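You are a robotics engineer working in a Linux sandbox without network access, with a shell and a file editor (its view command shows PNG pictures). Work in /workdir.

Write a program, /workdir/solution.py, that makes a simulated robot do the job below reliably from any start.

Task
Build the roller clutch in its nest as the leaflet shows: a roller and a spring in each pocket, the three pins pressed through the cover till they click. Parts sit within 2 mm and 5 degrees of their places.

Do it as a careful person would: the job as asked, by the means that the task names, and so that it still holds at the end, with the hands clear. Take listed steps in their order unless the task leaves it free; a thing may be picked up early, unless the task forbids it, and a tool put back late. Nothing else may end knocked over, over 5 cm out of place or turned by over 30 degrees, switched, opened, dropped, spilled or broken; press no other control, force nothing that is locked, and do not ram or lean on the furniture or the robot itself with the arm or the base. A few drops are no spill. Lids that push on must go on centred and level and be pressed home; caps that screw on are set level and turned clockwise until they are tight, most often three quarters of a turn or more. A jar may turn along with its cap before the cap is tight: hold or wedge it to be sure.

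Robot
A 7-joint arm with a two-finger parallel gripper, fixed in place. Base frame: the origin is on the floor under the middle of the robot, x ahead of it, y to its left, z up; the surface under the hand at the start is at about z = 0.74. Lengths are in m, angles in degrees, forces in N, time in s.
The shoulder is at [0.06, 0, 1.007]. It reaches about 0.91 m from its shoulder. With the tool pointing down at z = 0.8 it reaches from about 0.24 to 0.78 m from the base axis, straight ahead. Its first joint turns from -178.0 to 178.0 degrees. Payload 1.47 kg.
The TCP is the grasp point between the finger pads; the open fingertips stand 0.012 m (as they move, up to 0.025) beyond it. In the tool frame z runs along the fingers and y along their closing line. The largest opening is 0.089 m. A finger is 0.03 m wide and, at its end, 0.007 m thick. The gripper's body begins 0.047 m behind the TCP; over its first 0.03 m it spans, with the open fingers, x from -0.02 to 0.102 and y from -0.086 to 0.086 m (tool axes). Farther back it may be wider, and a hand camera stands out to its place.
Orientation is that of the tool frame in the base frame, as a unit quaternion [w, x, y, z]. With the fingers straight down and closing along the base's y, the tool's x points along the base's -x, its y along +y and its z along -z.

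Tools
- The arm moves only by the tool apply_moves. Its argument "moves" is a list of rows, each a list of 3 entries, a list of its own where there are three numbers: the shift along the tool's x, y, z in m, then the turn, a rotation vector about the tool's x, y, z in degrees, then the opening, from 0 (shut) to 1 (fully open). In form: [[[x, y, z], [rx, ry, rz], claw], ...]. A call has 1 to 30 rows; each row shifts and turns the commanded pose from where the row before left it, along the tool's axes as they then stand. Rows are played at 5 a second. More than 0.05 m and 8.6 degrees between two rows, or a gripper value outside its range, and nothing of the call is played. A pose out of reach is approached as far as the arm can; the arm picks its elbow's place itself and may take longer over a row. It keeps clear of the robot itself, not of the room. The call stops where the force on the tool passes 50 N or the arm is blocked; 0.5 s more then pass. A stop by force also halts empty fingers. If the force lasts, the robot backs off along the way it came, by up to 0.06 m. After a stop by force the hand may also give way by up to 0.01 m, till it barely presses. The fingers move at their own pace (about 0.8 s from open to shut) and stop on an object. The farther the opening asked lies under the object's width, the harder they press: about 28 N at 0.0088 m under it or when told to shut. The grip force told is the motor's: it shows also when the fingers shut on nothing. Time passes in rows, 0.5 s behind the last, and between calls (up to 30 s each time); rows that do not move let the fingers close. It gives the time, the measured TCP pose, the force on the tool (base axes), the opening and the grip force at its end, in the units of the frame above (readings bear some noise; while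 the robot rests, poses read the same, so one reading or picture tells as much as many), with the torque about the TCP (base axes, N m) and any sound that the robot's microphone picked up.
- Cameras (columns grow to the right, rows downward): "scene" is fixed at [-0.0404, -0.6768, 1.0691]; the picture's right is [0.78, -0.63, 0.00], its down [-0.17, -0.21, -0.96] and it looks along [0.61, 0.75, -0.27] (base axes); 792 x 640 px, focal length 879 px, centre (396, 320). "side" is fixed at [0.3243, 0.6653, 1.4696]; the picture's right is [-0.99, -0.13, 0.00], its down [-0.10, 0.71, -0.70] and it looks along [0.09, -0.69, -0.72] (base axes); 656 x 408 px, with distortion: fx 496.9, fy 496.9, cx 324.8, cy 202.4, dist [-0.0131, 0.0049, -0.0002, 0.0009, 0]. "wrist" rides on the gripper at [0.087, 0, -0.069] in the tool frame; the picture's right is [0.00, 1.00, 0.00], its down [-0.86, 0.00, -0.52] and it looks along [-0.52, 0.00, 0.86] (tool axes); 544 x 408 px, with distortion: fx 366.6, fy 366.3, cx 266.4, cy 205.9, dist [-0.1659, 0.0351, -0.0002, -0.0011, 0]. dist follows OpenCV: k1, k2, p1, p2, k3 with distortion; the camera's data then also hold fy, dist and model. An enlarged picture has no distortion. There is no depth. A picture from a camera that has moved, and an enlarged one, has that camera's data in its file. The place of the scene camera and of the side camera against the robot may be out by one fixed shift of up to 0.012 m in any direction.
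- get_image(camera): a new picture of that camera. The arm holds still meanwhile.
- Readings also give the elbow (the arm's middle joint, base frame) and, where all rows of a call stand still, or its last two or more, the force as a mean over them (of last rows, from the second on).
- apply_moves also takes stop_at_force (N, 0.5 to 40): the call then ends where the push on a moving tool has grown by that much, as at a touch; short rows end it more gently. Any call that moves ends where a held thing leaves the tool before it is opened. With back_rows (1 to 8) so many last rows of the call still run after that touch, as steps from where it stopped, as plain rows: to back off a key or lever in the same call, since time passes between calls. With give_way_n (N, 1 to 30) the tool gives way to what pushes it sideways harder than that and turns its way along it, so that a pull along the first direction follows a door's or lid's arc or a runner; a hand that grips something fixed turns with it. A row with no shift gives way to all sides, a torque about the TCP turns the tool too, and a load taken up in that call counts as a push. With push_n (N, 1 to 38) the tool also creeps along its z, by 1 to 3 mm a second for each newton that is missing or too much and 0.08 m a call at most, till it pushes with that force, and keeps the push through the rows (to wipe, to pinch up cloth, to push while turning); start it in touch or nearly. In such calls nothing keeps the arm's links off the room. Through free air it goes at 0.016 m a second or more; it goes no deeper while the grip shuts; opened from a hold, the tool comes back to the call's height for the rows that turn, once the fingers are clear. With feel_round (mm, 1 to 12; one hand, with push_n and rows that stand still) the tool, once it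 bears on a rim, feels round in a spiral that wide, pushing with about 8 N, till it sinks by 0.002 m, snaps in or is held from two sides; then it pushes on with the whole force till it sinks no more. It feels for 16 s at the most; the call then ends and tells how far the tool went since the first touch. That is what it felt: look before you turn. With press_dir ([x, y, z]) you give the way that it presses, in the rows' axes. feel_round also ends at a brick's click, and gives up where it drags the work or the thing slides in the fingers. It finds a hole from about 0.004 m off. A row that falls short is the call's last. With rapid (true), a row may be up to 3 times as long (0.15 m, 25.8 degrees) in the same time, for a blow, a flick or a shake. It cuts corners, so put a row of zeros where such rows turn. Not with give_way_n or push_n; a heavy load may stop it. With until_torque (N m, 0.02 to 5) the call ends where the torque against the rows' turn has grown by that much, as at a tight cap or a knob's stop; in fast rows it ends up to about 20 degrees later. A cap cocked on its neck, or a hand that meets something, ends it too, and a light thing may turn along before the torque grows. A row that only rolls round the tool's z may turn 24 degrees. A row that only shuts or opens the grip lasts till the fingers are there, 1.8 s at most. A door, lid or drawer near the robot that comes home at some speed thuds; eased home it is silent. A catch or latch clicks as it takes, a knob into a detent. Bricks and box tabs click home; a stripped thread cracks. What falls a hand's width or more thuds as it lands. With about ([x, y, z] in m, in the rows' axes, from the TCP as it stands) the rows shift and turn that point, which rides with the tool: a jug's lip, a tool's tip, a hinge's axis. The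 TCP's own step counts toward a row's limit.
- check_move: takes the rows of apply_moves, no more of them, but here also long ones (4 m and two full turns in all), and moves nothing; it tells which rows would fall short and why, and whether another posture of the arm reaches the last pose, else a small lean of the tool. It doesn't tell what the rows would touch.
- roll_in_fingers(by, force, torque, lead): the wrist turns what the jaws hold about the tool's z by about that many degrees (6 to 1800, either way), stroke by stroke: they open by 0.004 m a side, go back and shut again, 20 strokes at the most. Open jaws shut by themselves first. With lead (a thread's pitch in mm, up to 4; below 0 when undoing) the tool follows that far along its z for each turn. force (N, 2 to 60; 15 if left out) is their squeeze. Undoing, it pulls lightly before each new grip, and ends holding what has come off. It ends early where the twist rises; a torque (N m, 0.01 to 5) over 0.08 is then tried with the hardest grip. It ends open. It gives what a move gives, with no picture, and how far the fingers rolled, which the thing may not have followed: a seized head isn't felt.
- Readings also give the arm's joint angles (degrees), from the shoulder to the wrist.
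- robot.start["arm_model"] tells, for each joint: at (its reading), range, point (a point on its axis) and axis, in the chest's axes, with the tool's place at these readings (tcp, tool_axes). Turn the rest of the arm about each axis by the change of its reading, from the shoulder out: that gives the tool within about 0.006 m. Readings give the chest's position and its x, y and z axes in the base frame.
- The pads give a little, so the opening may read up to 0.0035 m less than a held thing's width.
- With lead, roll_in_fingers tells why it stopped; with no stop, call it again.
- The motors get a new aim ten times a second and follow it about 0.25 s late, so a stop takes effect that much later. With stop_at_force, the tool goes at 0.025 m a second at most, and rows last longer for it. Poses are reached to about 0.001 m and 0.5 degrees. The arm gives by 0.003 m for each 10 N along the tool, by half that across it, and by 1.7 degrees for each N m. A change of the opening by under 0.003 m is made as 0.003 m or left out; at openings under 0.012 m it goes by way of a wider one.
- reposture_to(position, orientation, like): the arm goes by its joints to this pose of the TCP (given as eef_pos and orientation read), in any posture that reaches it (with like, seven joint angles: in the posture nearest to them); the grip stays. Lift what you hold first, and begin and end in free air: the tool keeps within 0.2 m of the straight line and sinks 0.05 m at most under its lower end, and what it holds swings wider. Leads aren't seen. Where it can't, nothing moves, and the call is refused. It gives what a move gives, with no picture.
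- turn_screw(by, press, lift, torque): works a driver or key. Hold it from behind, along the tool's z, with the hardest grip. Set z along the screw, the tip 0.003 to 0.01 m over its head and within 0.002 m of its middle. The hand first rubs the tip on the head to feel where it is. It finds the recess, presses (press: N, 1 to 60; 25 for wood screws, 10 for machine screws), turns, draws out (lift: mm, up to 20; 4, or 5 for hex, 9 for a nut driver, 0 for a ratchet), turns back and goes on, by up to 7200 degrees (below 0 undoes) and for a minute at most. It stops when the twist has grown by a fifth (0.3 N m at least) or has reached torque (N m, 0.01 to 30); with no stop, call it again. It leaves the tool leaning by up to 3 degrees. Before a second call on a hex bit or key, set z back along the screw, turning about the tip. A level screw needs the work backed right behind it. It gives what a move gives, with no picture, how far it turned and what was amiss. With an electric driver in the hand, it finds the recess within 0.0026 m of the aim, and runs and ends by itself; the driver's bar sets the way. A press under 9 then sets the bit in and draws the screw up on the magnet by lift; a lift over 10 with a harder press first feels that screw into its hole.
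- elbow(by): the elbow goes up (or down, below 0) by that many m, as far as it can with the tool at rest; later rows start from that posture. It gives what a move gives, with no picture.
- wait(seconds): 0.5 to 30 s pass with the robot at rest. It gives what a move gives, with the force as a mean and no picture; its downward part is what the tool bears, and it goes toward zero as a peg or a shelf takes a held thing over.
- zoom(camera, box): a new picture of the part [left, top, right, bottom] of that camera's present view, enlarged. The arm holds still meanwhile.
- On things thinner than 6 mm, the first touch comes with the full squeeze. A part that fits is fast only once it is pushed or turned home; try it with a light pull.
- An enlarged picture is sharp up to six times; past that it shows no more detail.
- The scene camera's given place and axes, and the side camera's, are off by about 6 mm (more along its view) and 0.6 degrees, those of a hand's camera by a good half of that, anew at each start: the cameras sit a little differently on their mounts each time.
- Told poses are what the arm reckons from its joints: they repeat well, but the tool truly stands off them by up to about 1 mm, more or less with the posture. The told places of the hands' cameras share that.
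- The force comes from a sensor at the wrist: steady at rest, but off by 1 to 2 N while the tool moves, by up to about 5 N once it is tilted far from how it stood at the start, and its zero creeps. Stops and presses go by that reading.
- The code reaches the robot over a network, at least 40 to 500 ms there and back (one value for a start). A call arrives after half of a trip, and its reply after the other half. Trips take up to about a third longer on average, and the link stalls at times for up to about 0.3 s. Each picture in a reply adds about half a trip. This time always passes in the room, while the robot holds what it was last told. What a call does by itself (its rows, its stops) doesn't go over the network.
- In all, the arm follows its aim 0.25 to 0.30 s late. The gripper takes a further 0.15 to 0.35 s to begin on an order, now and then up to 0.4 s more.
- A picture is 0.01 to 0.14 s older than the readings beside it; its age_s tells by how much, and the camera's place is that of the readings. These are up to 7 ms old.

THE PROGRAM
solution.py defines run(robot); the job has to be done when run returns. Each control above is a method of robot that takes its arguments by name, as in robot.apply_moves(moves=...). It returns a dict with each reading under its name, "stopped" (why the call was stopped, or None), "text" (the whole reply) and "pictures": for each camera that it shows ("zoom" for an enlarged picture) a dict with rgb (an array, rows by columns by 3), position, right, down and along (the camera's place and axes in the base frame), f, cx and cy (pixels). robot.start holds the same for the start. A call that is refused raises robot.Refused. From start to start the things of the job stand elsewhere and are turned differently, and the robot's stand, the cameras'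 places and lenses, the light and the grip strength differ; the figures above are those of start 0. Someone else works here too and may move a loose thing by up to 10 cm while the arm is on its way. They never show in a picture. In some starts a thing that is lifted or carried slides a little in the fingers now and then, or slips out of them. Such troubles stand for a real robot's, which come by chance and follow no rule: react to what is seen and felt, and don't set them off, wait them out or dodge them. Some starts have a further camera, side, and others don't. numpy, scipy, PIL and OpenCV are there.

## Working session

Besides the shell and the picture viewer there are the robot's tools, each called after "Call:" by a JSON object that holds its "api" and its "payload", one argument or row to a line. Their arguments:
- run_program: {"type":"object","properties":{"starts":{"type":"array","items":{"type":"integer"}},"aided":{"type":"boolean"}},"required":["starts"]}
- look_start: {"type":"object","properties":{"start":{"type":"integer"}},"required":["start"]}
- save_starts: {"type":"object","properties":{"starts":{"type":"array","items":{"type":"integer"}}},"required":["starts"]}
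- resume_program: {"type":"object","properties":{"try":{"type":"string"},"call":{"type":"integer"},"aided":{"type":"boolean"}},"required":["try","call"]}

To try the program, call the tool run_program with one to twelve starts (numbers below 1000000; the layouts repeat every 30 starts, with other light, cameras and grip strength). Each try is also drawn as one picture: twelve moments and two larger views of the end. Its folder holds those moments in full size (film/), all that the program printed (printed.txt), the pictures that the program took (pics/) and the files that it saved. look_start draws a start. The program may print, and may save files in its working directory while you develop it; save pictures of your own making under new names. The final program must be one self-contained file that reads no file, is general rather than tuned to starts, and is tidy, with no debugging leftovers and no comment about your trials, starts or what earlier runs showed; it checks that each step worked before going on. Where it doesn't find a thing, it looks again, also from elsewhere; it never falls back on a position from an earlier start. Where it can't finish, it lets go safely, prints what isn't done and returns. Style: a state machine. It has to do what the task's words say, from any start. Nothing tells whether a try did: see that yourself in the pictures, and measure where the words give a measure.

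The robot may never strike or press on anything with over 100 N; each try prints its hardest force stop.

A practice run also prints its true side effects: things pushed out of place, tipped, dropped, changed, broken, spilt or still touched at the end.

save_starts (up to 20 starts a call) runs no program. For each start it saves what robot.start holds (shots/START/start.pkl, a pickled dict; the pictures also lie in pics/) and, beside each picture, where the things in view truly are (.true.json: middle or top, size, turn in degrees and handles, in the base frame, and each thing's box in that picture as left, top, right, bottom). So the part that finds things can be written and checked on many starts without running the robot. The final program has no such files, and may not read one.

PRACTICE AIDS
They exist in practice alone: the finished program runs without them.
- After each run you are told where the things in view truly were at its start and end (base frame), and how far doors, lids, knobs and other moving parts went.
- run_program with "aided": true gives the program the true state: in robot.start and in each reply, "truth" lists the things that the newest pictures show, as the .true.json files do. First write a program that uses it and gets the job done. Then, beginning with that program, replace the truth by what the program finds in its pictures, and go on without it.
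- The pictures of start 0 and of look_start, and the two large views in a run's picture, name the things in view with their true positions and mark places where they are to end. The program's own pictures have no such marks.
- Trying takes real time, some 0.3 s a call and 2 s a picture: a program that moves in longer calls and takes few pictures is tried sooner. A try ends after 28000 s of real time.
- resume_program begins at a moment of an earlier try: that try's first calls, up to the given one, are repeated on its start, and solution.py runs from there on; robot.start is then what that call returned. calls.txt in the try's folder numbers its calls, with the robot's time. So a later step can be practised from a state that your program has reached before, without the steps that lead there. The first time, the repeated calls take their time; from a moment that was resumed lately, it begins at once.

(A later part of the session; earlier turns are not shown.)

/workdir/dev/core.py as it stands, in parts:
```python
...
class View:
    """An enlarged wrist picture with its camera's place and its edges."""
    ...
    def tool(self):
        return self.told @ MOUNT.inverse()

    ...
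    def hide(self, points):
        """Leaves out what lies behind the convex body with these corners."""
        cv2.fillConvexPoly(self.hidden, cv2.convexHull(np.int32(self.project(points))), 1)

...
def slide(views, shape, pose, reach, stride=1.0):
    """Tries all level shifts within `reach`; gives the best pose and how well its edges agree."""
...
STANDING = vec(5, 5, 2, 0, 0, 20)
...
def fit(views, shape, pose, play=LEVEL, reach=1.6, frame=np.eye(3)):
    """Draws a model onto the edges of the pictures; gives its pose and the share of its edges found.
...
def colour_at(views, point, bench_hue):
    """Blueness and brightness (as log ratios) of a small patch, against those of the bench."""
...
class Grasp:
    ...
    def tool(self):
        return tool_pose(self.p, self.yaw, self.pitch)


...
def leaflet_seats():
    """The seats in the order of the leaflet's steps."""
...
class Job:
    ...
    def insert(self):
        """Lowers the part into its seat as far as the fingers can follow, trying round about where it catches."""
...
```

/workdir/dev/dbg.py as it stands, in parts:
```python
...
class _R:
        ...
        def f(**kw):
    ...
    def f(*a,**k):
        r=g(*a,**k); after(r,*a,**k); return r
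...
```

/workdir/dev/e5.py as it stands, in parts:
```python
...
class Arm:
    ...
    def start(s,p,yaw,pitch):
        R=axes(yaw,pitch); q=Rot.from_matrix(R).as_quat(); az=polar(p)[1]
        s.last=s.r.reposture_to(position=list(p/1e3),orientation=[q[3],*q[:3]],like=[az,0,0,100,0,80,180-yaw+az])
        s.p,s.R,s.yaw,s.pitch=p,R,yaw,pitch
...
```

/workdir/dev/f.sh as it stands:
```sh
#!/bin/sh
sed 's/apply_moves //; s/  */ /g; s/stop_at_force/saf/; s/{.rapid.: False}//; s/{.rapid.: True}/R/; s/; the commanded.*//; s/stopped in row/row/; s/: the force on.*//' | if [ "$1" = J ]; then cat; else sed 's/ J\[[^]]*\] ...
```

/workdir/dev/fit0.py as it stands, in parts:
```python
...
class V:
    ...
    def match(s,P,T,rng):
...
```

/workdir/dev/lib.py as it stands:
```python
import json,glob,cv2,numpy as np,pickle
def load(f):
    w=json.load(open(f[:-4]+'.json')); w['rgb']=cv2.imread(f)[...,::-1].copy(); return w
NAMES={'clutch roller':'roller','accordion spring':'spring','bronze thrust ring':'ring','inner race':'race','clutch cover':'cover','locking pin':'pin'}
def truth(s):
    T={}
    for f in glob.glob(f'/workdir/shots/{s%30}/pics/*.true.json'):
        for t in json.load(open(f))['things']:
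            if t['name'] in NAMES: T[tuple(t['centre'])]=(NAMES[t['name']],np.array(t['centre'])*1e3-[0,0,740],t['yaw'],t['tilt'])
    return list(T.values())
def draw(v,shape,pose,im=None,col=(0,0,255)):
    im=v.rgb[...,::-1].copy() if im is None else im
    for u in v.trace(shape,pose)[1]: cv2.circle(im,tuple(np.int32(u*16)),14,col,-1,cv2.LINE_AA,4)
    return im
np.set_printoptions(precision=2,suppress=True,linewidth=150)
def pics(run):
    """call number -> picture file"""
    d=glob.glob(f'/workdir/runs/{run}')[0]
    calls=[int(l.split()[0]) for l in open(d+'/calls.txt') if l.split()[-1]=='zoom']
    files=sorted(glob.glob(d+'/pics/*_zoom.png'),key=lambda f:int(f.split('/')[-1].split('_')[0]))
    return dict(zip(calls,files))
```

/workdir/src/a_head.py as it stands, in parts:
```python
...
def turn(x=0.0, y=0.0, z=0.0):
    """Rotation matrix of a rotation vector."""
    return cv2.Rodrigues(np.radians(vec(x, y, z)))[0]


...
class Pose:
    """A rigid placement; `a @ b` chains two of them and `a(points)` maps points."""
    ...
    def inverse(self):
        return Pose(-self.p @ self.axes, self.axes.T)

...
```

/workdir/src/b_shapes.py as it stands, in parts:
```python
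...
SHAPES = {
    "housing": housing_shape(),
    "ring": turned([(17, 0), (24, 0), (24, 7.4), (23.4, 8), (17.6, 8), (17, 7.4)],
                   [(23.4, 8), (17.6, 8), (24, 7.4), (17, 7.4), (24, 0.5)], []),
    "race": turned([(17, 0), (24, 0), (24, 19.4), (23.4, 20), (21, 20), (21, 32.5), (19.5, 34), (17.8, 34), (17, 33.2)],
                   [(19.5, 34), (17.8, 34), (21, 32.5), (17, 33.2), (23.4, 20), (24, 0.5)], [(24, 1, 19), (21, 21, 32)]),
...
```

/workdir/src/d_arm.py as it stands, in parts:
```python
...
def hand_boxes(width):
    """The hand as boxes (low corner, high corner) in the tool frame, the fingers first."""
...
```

View /workdir/pics/a.png

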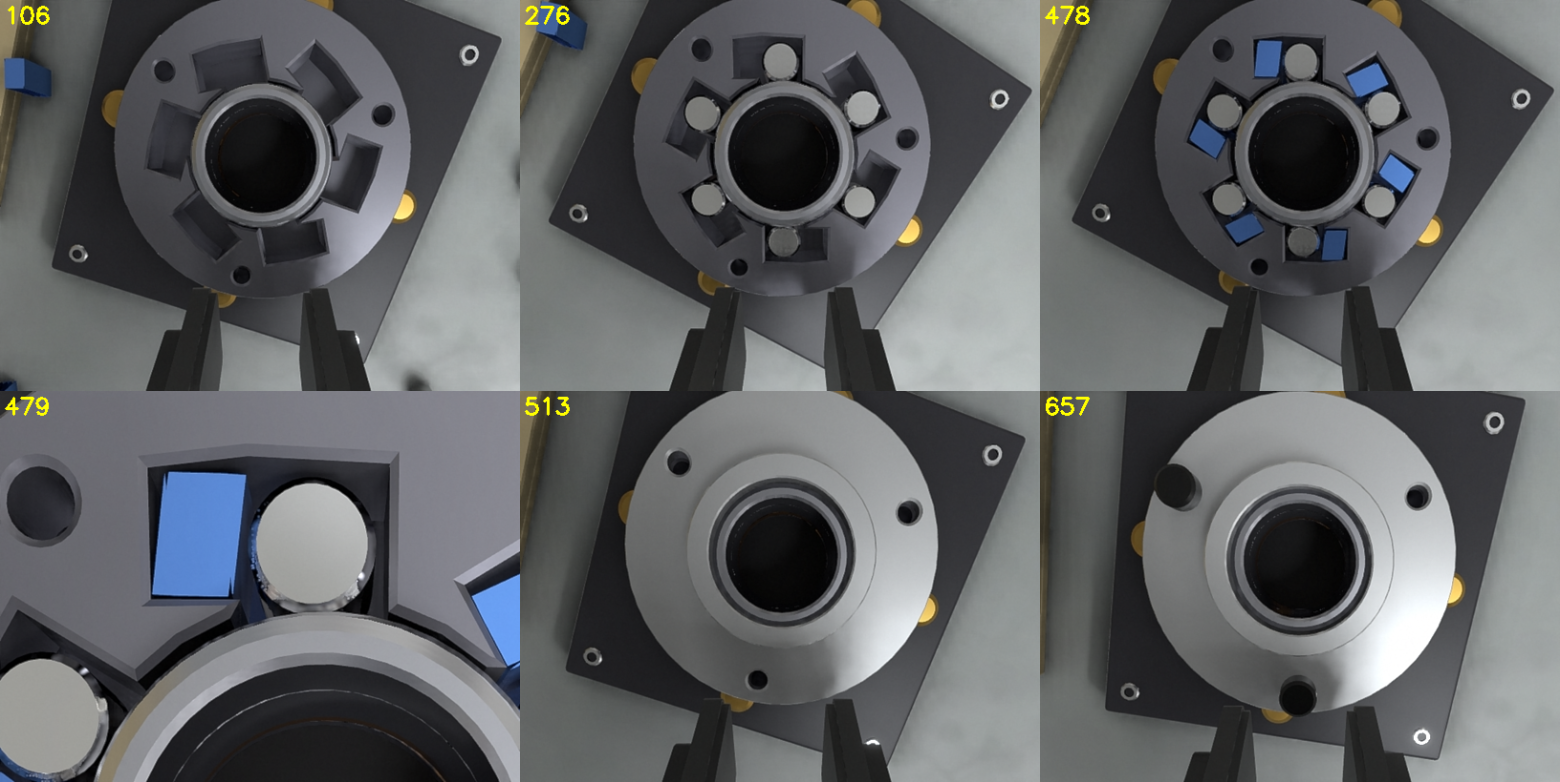

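```bash
cd /workdir; python3 - <<'E'
import re,glob,numpy as np
for d in ['012_start0','012_start3','013_start1','013_start2','013_start3']:
    out=[];cur=''
    for l in open(f'runs/{d}/log.txt'):
        g=re.match(r'(\w+) #(\d+) (\w*)',l)
        if g: st,cur=g[1],g[3]
        g=re.match(r'  inspect .*foot (\S+)',l)
        if g: foot=g[1]
        g=re.match(r'  held .*dfoot\[(.*?)\] dmid.*rot\[(.*?)\] s(\S+)',l)
        if g and st=='carry' and cur[:3] in('rol','spr','pin'):
            a=[float(x) for x in g[1].split()]
            out.append(f'{cur[0]}{cur.lstrip("rolespingt")}:{a[0]*.77+a[2]*.64:+.1f}/{-a[0]*.64+a[2]*.77:+.1f}/{a[1]:+.1f}')
    print(d,' '.join(out[:19])); print('  ',[l.strip() for l in open(f'runs/{d}/log.txt') if 'calib ' in l or 'origin' in l])
E
python3 -c "
import json;d=json.load(open('/workdir/shots/0/pics/000_scene.true.json'));print(d.keys());print(d['things'][:2])"
```

```text
012_start0 r2:+0.5/-0.4/-0.1 r3:+0.1/-1.1/-0.1 r4:+0.2/-0.6/-0.1 r5:-0.1/-0.1/-0.1 r6:+0.5/-1.2/-0.2 r7:+0.4/-1.0/+0.0 s8:-0.1/-1.1/-0.1 s9:+0.0/-0.9/+0.1 s10:+0.6/-1.3/+0.2 s11:+0.5/-1.1/-0.0 s12:+0.1/-1.5/-0.2 s13:+0.2/-0.9/-0.0 p15:-0.5/-0.0/-0.3 p16:-0.1/+0.5/-0.8 p17:-0.4/+0.0/-0.4
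   ['calib 8 [ 1.13 -1.57 -0.06] [ 0.01 -0.17 -0.07] [568.42  19.     0.23] 89.95288127325598 0.1413392502208238', 'origin [  0.     0.   740.29]']
012_start3 r2:+0.3/-2.3/+0.1 r3:+0.3/-0.5/+0.1 r4:+0.2/-1.0/+0.0 r5:+0.1/-0.3/+0.1 r6:+0.1/-1.4/-0.2 r7:-0.5/-1.8/+0.2 s8:-0.4/+0.1/-0.0 s9:+0.2/-1.0/-0.1 s10:+0.5/-1.4/+0.1 s11:-0.2/-1.2/-0.0 s12:-0.2/-0.5/+0.1 s13:-0.4/-0.3/+0.0 s13:-0.2/-0.2/+0.1 s13:+0.3/-0.8/+0.2 s13:-0.0/-1.1/+0.0 s13:-0.2/-0.2/-0.0 s13:+0.2/-0.7/+0.1
   ['calib 8 [-0.66 -1.49 -2.73] [-0.45 -0.23  0.15] [569.19 119.84   0.21] 90.08375878818411 0.21524410460111026', 'origin [  0.     0.   740.31]']
013_start1 r2:+0.4/-0.7/-0.5 r3:+0.3/-0.4/-0.4 r4:+0.1/-0.3/-0.4 r5:+0.3/-0.7/-0.4 r6:+0.6/-1.0/-0.3
   ['calib 8 [-3.33  4.76  1.97] [ 0.21  0.12 -0.04] [567.1  120.53  -0.05] 90.14115736631682 0.16235797096311916', 'origin [  0.     0.   739.49]']
013_start2 r2:+1.4/-1.3/+0.2 r3:+0.6/-0.6/+0.1 r4:+0.6/-1.1/-0.0 r5:+1.1/-0.4/+0.1 r6:+0.6/-1.5/-0.3 r7:+1.2/-1.6/+0.2 s8:+0.6/-1.6/+0.1 s9:+0.6/-0.7/-0.1 s10:+0.8/-0.8/-0.1 s11:+0.7/-1.0/+0.1 s12:+0.8/-1.4/+0.3 s13:+0.9/-1.6/-0.3 p15:+0.2/-0.6/-0.5 p16:+0.4/+0.1/-0.0 p16:+0.3/+0.1/-0.3 p17:+0.6/-0.3/-0.2 p17:+0.2/-0.4/-0.2 p17:+0.6/-0.2/-0.8 p17:+0.6/+0.1/-0.4
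   ['calib 8 [2.53 1.   1.92] [-0.05 -0.05  0.02] [567.77 170.15  -0.37] 89.95744825129897 0.19093032405012844', 'origin [  0.     0.   740.03]']
013_start3 r2:+0.7/-1.4/-0.2 r3:+0.2/-0.0/+0.4 r4:+0.5/-0.3/+0.2 r5:+0.4/-0.5/+0.2 r6:+0.9/-1.3/+0.4 r7:+0.5/-0.6/+0.4 s8:+0.2/-0.2/+0.1 s9:+1.1/-0.8/+0.2 s10:+0.2/-0.8/+0.2 s11:-0.1/-0.9/+0.1 s12:+0.2/-0.8/+0.3 s13:+0.1/-0.4/+0.2 p15:-0.3/+0.1/-0.1 p15:-0.3/+0.4/-0.1 p15:-0.2/+0.3/-0.6 p15:-0.2/+0.8/-0.3 p16:+0.2/+1.3/-0.6 p17:-0.1/+0.5/-0.3 p17:-0.2/+0.6/-0.3
   ['calib 8 [-0.6  -0.71 -1.27] [-0.08 -0.21 -0.  ] [569.18 119.8   -0.17] 90.21377188694392 0.13856131540427608', 'origin [  0.     0.   740.31]']
dict_keys(['time_s', 'things'])
[{'name': 'clutch roller', 'centre': [0.317, 0.222, 0.749], 'size': [0.012, 0.012, 0.019], 'yaw': -149.0, 'tilt': 0, 'foot_top_z': [0.74, 0.759], 'box': [126, 364, 139, 384]}, {'name': 'accordion spring', 'centre': [0.376, 0.159, 0.749], 'size': [0.011, 0.009, 0.019], 'yaw': 69.0, 'tilt': 0, 'foot_top_z': [0.74, 0.759], 'box': [203, 367, 211, 387]}]
```

```bash
cd /workdir; awk '/^survey #150/{f=1} /^survey #231/{f=0} f' runs/013_start1/log.txt | grep -v '^   #1[5-7][0-9]' | grep -v pocket | awk '/^(pick|carry|insert|press|check) #(1[89]|20[0-4])/{s=1} /^approach/{s=0} !s' | dev/f.sh J 260 | tail -42
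```

```text
survey #150 roller3
 #182 t228.6 n5 R p[682.3 258.8 241.81] e[0.06 0.46 0.5 ] w25.9 F[-0.5, -0.8, 0.2] J[26, 22, -4, 93, 2, 39, -1] 
 #185 t230.8 n5 R p[577.2 432.4 241.71] e[ 0.82 -0.35 0.38] w25.9 F[-0.5, -0.4, -0.1] J[37, 22, 3, 93, -2, 39, 1] 
 parts cover [399.92 107.18 8.95] y10.5 t0 s0.60 | spring [436.85 453.85 9.9 ] y31.6 t0 s0.71 | spring [456.36 404.82 10.27] y51.5 t0 s0.69 | spring [407.42 308.16 10.67] y149.4 t0 s0.67 | spring [474.65 301.35 11.2 ] y94.8 t0 s0.67 | pin [ 622.76 -271.35 11.8
approach #187 roller3
 #188 t247.2 n9 R p[385.3 189.3 74.31] e[-0.47 0.23 0.15] w25.9 F[-0.1, -0.8, -0.7] J[29, -1, 0, 147, 0, 34, 0] 
 #190 t249.7 n7 R p[424.8 211.8 59.81] e[0.42 0.45 0.1 ] w25.9 F[0.0, -0.3, -0.7] J[29, 8, 0, 138, 0, 33, 0] 
 inspect roller [444.58 224.11 10.33] y-0.0 t0 s0.80 foot 0.83 moved [-0.29 0.9 0.54]
 grasp fit [438.08 220.36 38.72] tw-0 pitch0.0 c0.00 o22
approach #209 roller4
 #210 t281.4 n10 R p[649.6 215.2 71.21] e[ 0.12 -0.03 0.04] w25.9 F[0.3, -0.2, -0.5] J[15, 40, 5, 86, -4, 53, -17] 
 #212 t283.8 n7 R p[683.6 244.2 81.41] e[ 0.37 -0.07 0.41] w25.9 F[0.2, -0.4, -0.1] J[17, 48, 6, 69, -5, 62, -16] 
 inspect roller [698.72 258.72 5.69] y-44.0 t92 s0.48 foot -0.63 moved [-2.44 -0.97 -1.12]
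 grasp shift [706.13 265.43 26.92] tw20 pitch0 c3.37 o29
pick #213 roller4
 #214 t286.5 n7 R p[706.3 265.7 41.91] e[ 0.13 0.24 -0.07] w28.8 F[-0.6, -0.4, -0.6] J[19, 60, 5, 55, -5, 64, -17] 
 #215 t289.0 n9 {'saf': 4} p[706.5 265.6 27.01] e[0.42 0.18 0.06] w28.8 F[0.1, -0.6, -0.2] J[19, 61, 5, 55, -5, 62, -17] 
 #216 t290.9 n3 {} p[706.5 265.6 27.21] e[0.42 0.18 0.26] w18.7 F[0.2, -0.5, -0.1] J[19, 61, 5, 55, -5, 62, -17] 
set_down #216 roller4
 #217 t295.3 n18  p[449.1 198.7 39.11] e[ 0.2 0.18 -0.03] w18.7 F[-0.2, -0.5, -0.3] J[29, 13, -2, 135, 0, 30, 58] 
 held exp[-10.36 9.49 20.53] dfoot[-0.98 -0.13 0.56] dmid[-1.13 -0.12 0.55] rot[ 0.1 -0.21 -0.93] s0.49
 #219 t296.9 n3  p[448.5 198.4 31.61] e[-0.34 -0.16 -0.52] w18.7 F[-0.1, -0.6, -0.3] J[29, 14, -2, 136, 1, 29, 58] 
 #220 t298.9 n8 {'saf': 2} p[449.1 198.6 27.21] e[0.25 0.07 1.99] w18.7 F[0.2, -0.2, 0.2] J[29, 15, -2, 135, 1, 28, 58] row 7
 #221 t300.6 n3 {} p[449.1 198.6 27.21] e[0. 0. 0.] w25.9 F[0.3, -0.3, 0.0] J[29, 15, -2, 135, 1, 28, 58] 
 #222 t301.7 n2  p[449.3 198.8 51.91] e[ 0.15 0.19 -0.3 ] w25.9 F[0.0, -0.4, -0.5] J[29, 11, -2, 135, 0, 32, 58] 
approach #222 roller4
 #223 t304.9 n11 R p[391.6 124. 56.81] e[-0.21 -0.85 -0.36] w25.9 F[-0.2, -0.8, -0.5] J[89, -31, -92, 170, -7, -7, -58] 
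 #225 t307.3 n7 R p[414.8 163.3 57.11] e[-0.41 0.21 -0.06] w25.9 F[-0.2, -0.8, -1.2] J[108, -29, -100, 165, -2, -11, -54] 
 inspect roller [439.7 204.12 6.9 ] y58.1 t90 s0.71 foot 0.89 moved [-0.58 0.09 0.59]
 grasp erect [428.66 186.38 26.24] tw31 pitch63.0 c1.73 o22
pick #226 roller4
 #227 t310.0 n8 R p[429.2 186.5 41.61] e[0.59 0.11 0.12] w22.1 F[-0.1, -0.6, -1.6] J[111, -69, -126, 162, -26, -32, -75] 
 #228 t312.4 n9 {'saf': 4} p[428.5 186.4 29.71] e[-0.17 0.05 3.47] w22.1 F[-0.2, -0.8, -1.2] J[112, -71, -128, 161, -27, -32, -76] row 8
!! pick Mishap('the fingers met something on their way down to the roller')
recover #228 roller4
 #229 t314.1 n3 {} p[428.6 186.3 29.71] e[ 0.1 -0.1 0. ] w30.0 F[0.2, -0.6, -1.2] J[112, -71, -128, 161, -27, -32, -76] 
 #230 t316.4 n8 {} p[428.4 185.7 239.61] e[-0.09 -0.69 -0.39] w30.0 F[-0.1, -0.7, -1.0] J[74, -55, -71, 168, -19, -4, -43] 
 #231 t319.1 elbow n0 {'by': 0.3} p[428.5 185.9 240.51] e[ 0.01 -0.49 0.51] w30.0 F[0.4, -1.1, -1.1] J[48, -35, -30, 159, 89, 20, -122] 
```

```bash
cd /workdir; cat >> dev/lib.py <<'E'
def run_setup(run,core):
    import re
    T=open(glob.glob(f'/workdir/runs/{run}')[0]+'/log.txt').read()
    g=re.search(r'calib \d+ \[(.*?)\] \[(.*?)\] \[(.*?)\] (\S+)',T); f=lambda s:np.array([float(x) for x in s.split()])
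    err=core.Pose(f(g[1]),core.turn(*f(g[2]))); org=f(re.search(r'origin \[(.*?)\]',T)[1])
    H=core.Pose(f(g[3])*(1,1,0),core.turn(z=float(g[4]))); P=pics(run)
    def view(n):
        v=core.View(load(P[min(k for k in P if k>=n)]),err,org)
        for box in core.hand_boxes(26)[:6]: v.hide(v.tool(list(core.product(*zip(*box)))))
        return v
    return T,H,view
E
cat > dev/t12.py <<'E'
import sys,re; sys.path.insert(0,'/workdir/dev')
from lib import *; import core; from core import *
seats=leaflet_seats()
for run in ['012_start0','013_start2','013_start3']:
    T,H,view=run_setup(run,core); print(run)
    hue=np.median(view(28).hue[::8,::8].reshape(-1,2),axis=0)
    for n,name in [(20,'empty')]+[(int(g[1]),g[2]) for g in re.finditer(r'^check #(\d+) (\w+)',T,re.M)]:
        if name not in('empty','ring0','race1','spring13','cover14','pin15','pin16','pin17'): continue
        v=view(n); out=[]
        for i in {'empty':[0,1],'ring0':[0,1],'race1':[1,14],'spring13':[1,14]}.get(name,[14,15,16,17]):
            s=seats[i]; sh=SHAPES[s.kind]
            pose,sc=fit([v],sh,slide([v],sh,H@s.pose,2,0.5)[0],STANDING,1.0)
            pt={'ring':(20.5,0,8),'pin':(0,0,25),'race':(18.6,0,34),'cover':(38,10,6)}[s.kind]
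            c=colour_at([v],pose(pt),hue); d=(H@s.pose).inverse()@pose
            out.append(f'{s.kind}{i} s{sc:.2f} b{c[0]:.2f} l{c[1]:.1f} d{np.round(d.p,1)} y{d.yaw:.1f}')
        print(' ',name,' | '.join(out))
E
python3 dev/t12.py | sed 's/  */ /g'; python3 - <<'E'
import pickle,numpy as np
from scipy.spatial.transform import Rotation as R
m=pickle.load(open('/workdir/shots/0/start.pkl','rb'))['arm_model']
P=np.array(m['point']);A=np.array(m['axis'])
for j4 in (20,40,130,140,150,160,170,180):
    w=P[3]+R.from_rotvec(A[3]*np.radians(j4-m['at'][3])).apply(P[4]-P[3]); print(j4,round(np.linalg.norm(w-P[0])*1e3),end='; ')
E
```

```text
012_start0
 empty ring0 s0.41 b0.07 l-0.4 d[-0.9 -0.9 -3. ] y-0.0 | race1 s0.18 b0.09 l-1.2 d[-1. -1.2 0.2] y-0.0
 ring0 ring0 s0.60 b-1.07 l-0.2 d[-0.2 -0.7 0.4] y-0.0 | race1 s0.25 b-1.07 l-0.3 d[-1.8 0.5 -0.1] y0.0
 race1 race1 s0.53 b0.02 l-0.2 d[-0.1 -0.5 1. ] y0.0 | cover14 s0.15 b0.05 l-0.2 d[-1.5 -1.6 -0.4] y0.3
 spring13 race1 s0.46 b0.01 l-0.2 d[0.1 0.6 1.2] y-0.0 | cover14 s0.16 b0.05 l-0.2 d[-1.1 -2.1 -0.3] y0.2
 cover14 cover14 s0.61 b0.00 l0.1 d[-0.3 -0.1 0.5] y-0.4 | pin15 s0.11 b0.00 l-0.1 d[-1.6 -2.1 -0. ] y0.0 | pin16 s0.14 b0.00 l-0.4 d[ 2.1 -0.1 0.1] y0.0 | pin17 s0.15 b0.01 l-0.0 d[ 2.3 -2.1 0. ] y0.0
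 pin15 cover14 s0.57 b0.00 l0.1 d[-0.2 -0.1 0.5] y-0.9 | pin15 s0.45 b-0.03 l-1.5 d[ 0.5 -0.1 -0.8] y0.0 | pin16 s0.11 b0.01 l0.1 d[2.7 0. 0.1] y-0.0 | pin17 s0.13 b0.00 l-0.1 d[ 1.9 -2.1 -0. ] y-0.0
 pin16 cover14 s0.55 b0.00 l0.1 d[-0.1 -0.2 0.6] y-0.8 | pin15 s0.44 b-0.03 l-1.5 d[ 0.6 -0.2 -0.7] y-0.0 | pin16 s0.48 b-0.06 l-2.3 d[-0.1 0.6 -0.8] y-0.0 | pin17 s0.14 b0.01 l-0.1 d[ 2.2 -2. 0. ] y0.0
 pin17 cover14 s0.58 b-0.00 l-0.1 d[-0. -0.2 0.6] y0.7 | pin15 s0.48 b-0.03 l-1.7 d[ 0.6 -0.2 -0.9] y-0.0 | pin16 s0.60 b-0.01 l-1.1 d[ 0. 0.7 -1.4] y-0.0 | pin17 s0.52 b-0.03 l-1.4 d[-0.4 -0.2 -0.9] y0.0
013_start2
 empty ring0 s0.35 b0.05 l-0.8 d[ 1.2 -0.3 -2.8] y-0.0 | race1 s0.15 b0.04 l-1.8 d[ 1.9 -0.3 -0.4] y-0.0
 ring0 ring0 s0.56 b-1.09 l-0.3 d[-0.5 -0. -0. ] y-0.0 | race1 s0.24 b-0.38 l-0.4 d[-0.9 -2.1 0.2] y-0.0
 race1 race1 s0.73 b-0.02 l0.0 d[ 0.2 -0.3 0. ] y0.0 | cover14 s0.17 b0.04 l-0.3 d[ 2.1 -1.4 -1. ] y0.7
 spring13 race1 s0.63 b-0.01 l-0.1 d[-0.7 -0.4 0.1] y-0.0 | cover14 s0.16 b0.04 l-0.4 d[ 1.3 2.1 -0.2] y1.1
 cover14 cover14 s0.61 b-0.02 l-0.0 d[ 0.9 -0.7 -0.9] y0.4 | pin15 s0.12 b-0.02 l-0.1 d[0.1 1.7 0. ] y0.0 | pin16 s0.16 b-0.01 l-0.4 d[-1.9 -1.9 0. ] y-0.0 | pin17 s0.14 b-0.00 l-0.1 d[-0.8 2.1 0. ] y-0.0
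 pin15 cover14 s0.56 b-0.02 l-0.0 d[ 0.6 -0.1 -0.8] y-0.7 | pin15 s0.49 b-0.04 l-1.6 d[ 0.4 -0.3 -0.6] y0.0 | pin16 s0.14 b-0.01 l-0.3 d[-2.3 -1.8 0.1] y0.0 | pin17 s0.12 b-0.01 l-0.4 d[-0.2 1.2 -0.1] y0.0
 pin16 cover14 s0.61 b-0.01 l-0.1 d[ 0.5 0.2 -0.7] y-0.5 | pin15 s0.60 b-0.02 l-1.6 d[ 0.3 -0.1 -0.4] y-0.0 | pin16 s0.65 b-0.02 l-2.3 d[-0. 0.3 -0.4] y-0.0 | pin17 s0.14 b0.00 l-0.1 d[ 2.3 -1.4 -0.1] y-0.0
013_start3
 empty ring0 s0.41 b0.05 l-0.3 d[-0.8 -1.3 -3.1] y0.0 | race1 s0.20 b0.04 l-1.1 d[-0.9 -0.5 -0.1] y-0.0
 ring0 ring0 s0.55 b-1.15 l-0.2 d[-0.4 -0. -0.8] y0.0 | race1 s0.25 b0.03 l-0.3 d[ 1.8 -1.4 0. ] y0.0
 race1 race1 s0.69 b-0.02 l-0.0 d[-0. -0.5 0.1] y-0.0 | cover14 s0.19 b0.01 l-0.2 d[ 1.8 -1.5 -1.2] y-0.2
 spring13 race1 s0.59 b-0.02 l-0.1 d[-0.6 -0.3 -0.1] y-0.0 | cover14 s0.16 b0.00 l-0.4 d[ 1.4 2.3 -0.1] y-1.0
 cover14 cover14 s0.63 b-0.04 l-0.0 d[ 0.2 -0.8 -0.8] y0.3 | pin15 s0.12 b-0.03 l-0.1 d[0.2 1.5 0. ] y0.0 | pin16 s0.13 b-0.04 l-0.4 d[-2.4 -1.9 -0. ] y-0.0 | pin17 s0.13 b-0.01 l0.2 d[ 1.8 -2.1 -0. ] y-0.0
 pin15 cover14 s0.58 b-0.04 l-0.1 d[-0. -0.1 -1. ] y0.9 | pin15 s0.57 b-0.13 l-1.6 d[-0. -0.1 -0.4] y0.0 | pin16 s0.16 b-0.01 l-0.4 d[ 1.8 -0.6 0. ] y-0.0 | pin17 s0.14 b-0.03 l-0.1 d[ 2.3 -2. -0. ] y0.0
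 pin16 cover14 s0.62 b-0.03 l-0.1 d[ 0.4 -0.7 -0.8] y-0.9 | pin15 s0.59 b-0.14 l-1.6 d[ 0. -0.2 -0.2] y-0.0 | pin16 s0.60 b-0.19 l-2.5 d[-0.5 0.6 0.6] y0.0 | pin17 s0.17 b-0.01 l-0.0 d[ 1.8 -1.9 -0. ] y-0.0
 pin17 cover14 s0.61 b-0.03 l-0.1 d[ 0. -0. -1.2] y-0.6 | pin15 s0.62 b-0.14 l-1.8 d[-0. 0.3 -0.6] y-0.0 | pin16 s0.72 b-0.06 l-1.0 d[-0.1 1. 0.9] y-0.0 | pin17 s0.64 b-0.08 l-1.4 d[-0.3 0.2 -0.8] y0.0
20 649; 40 642; 130 388; 140 342; 150 293; 160 242; 170 191; 180 139; 
```

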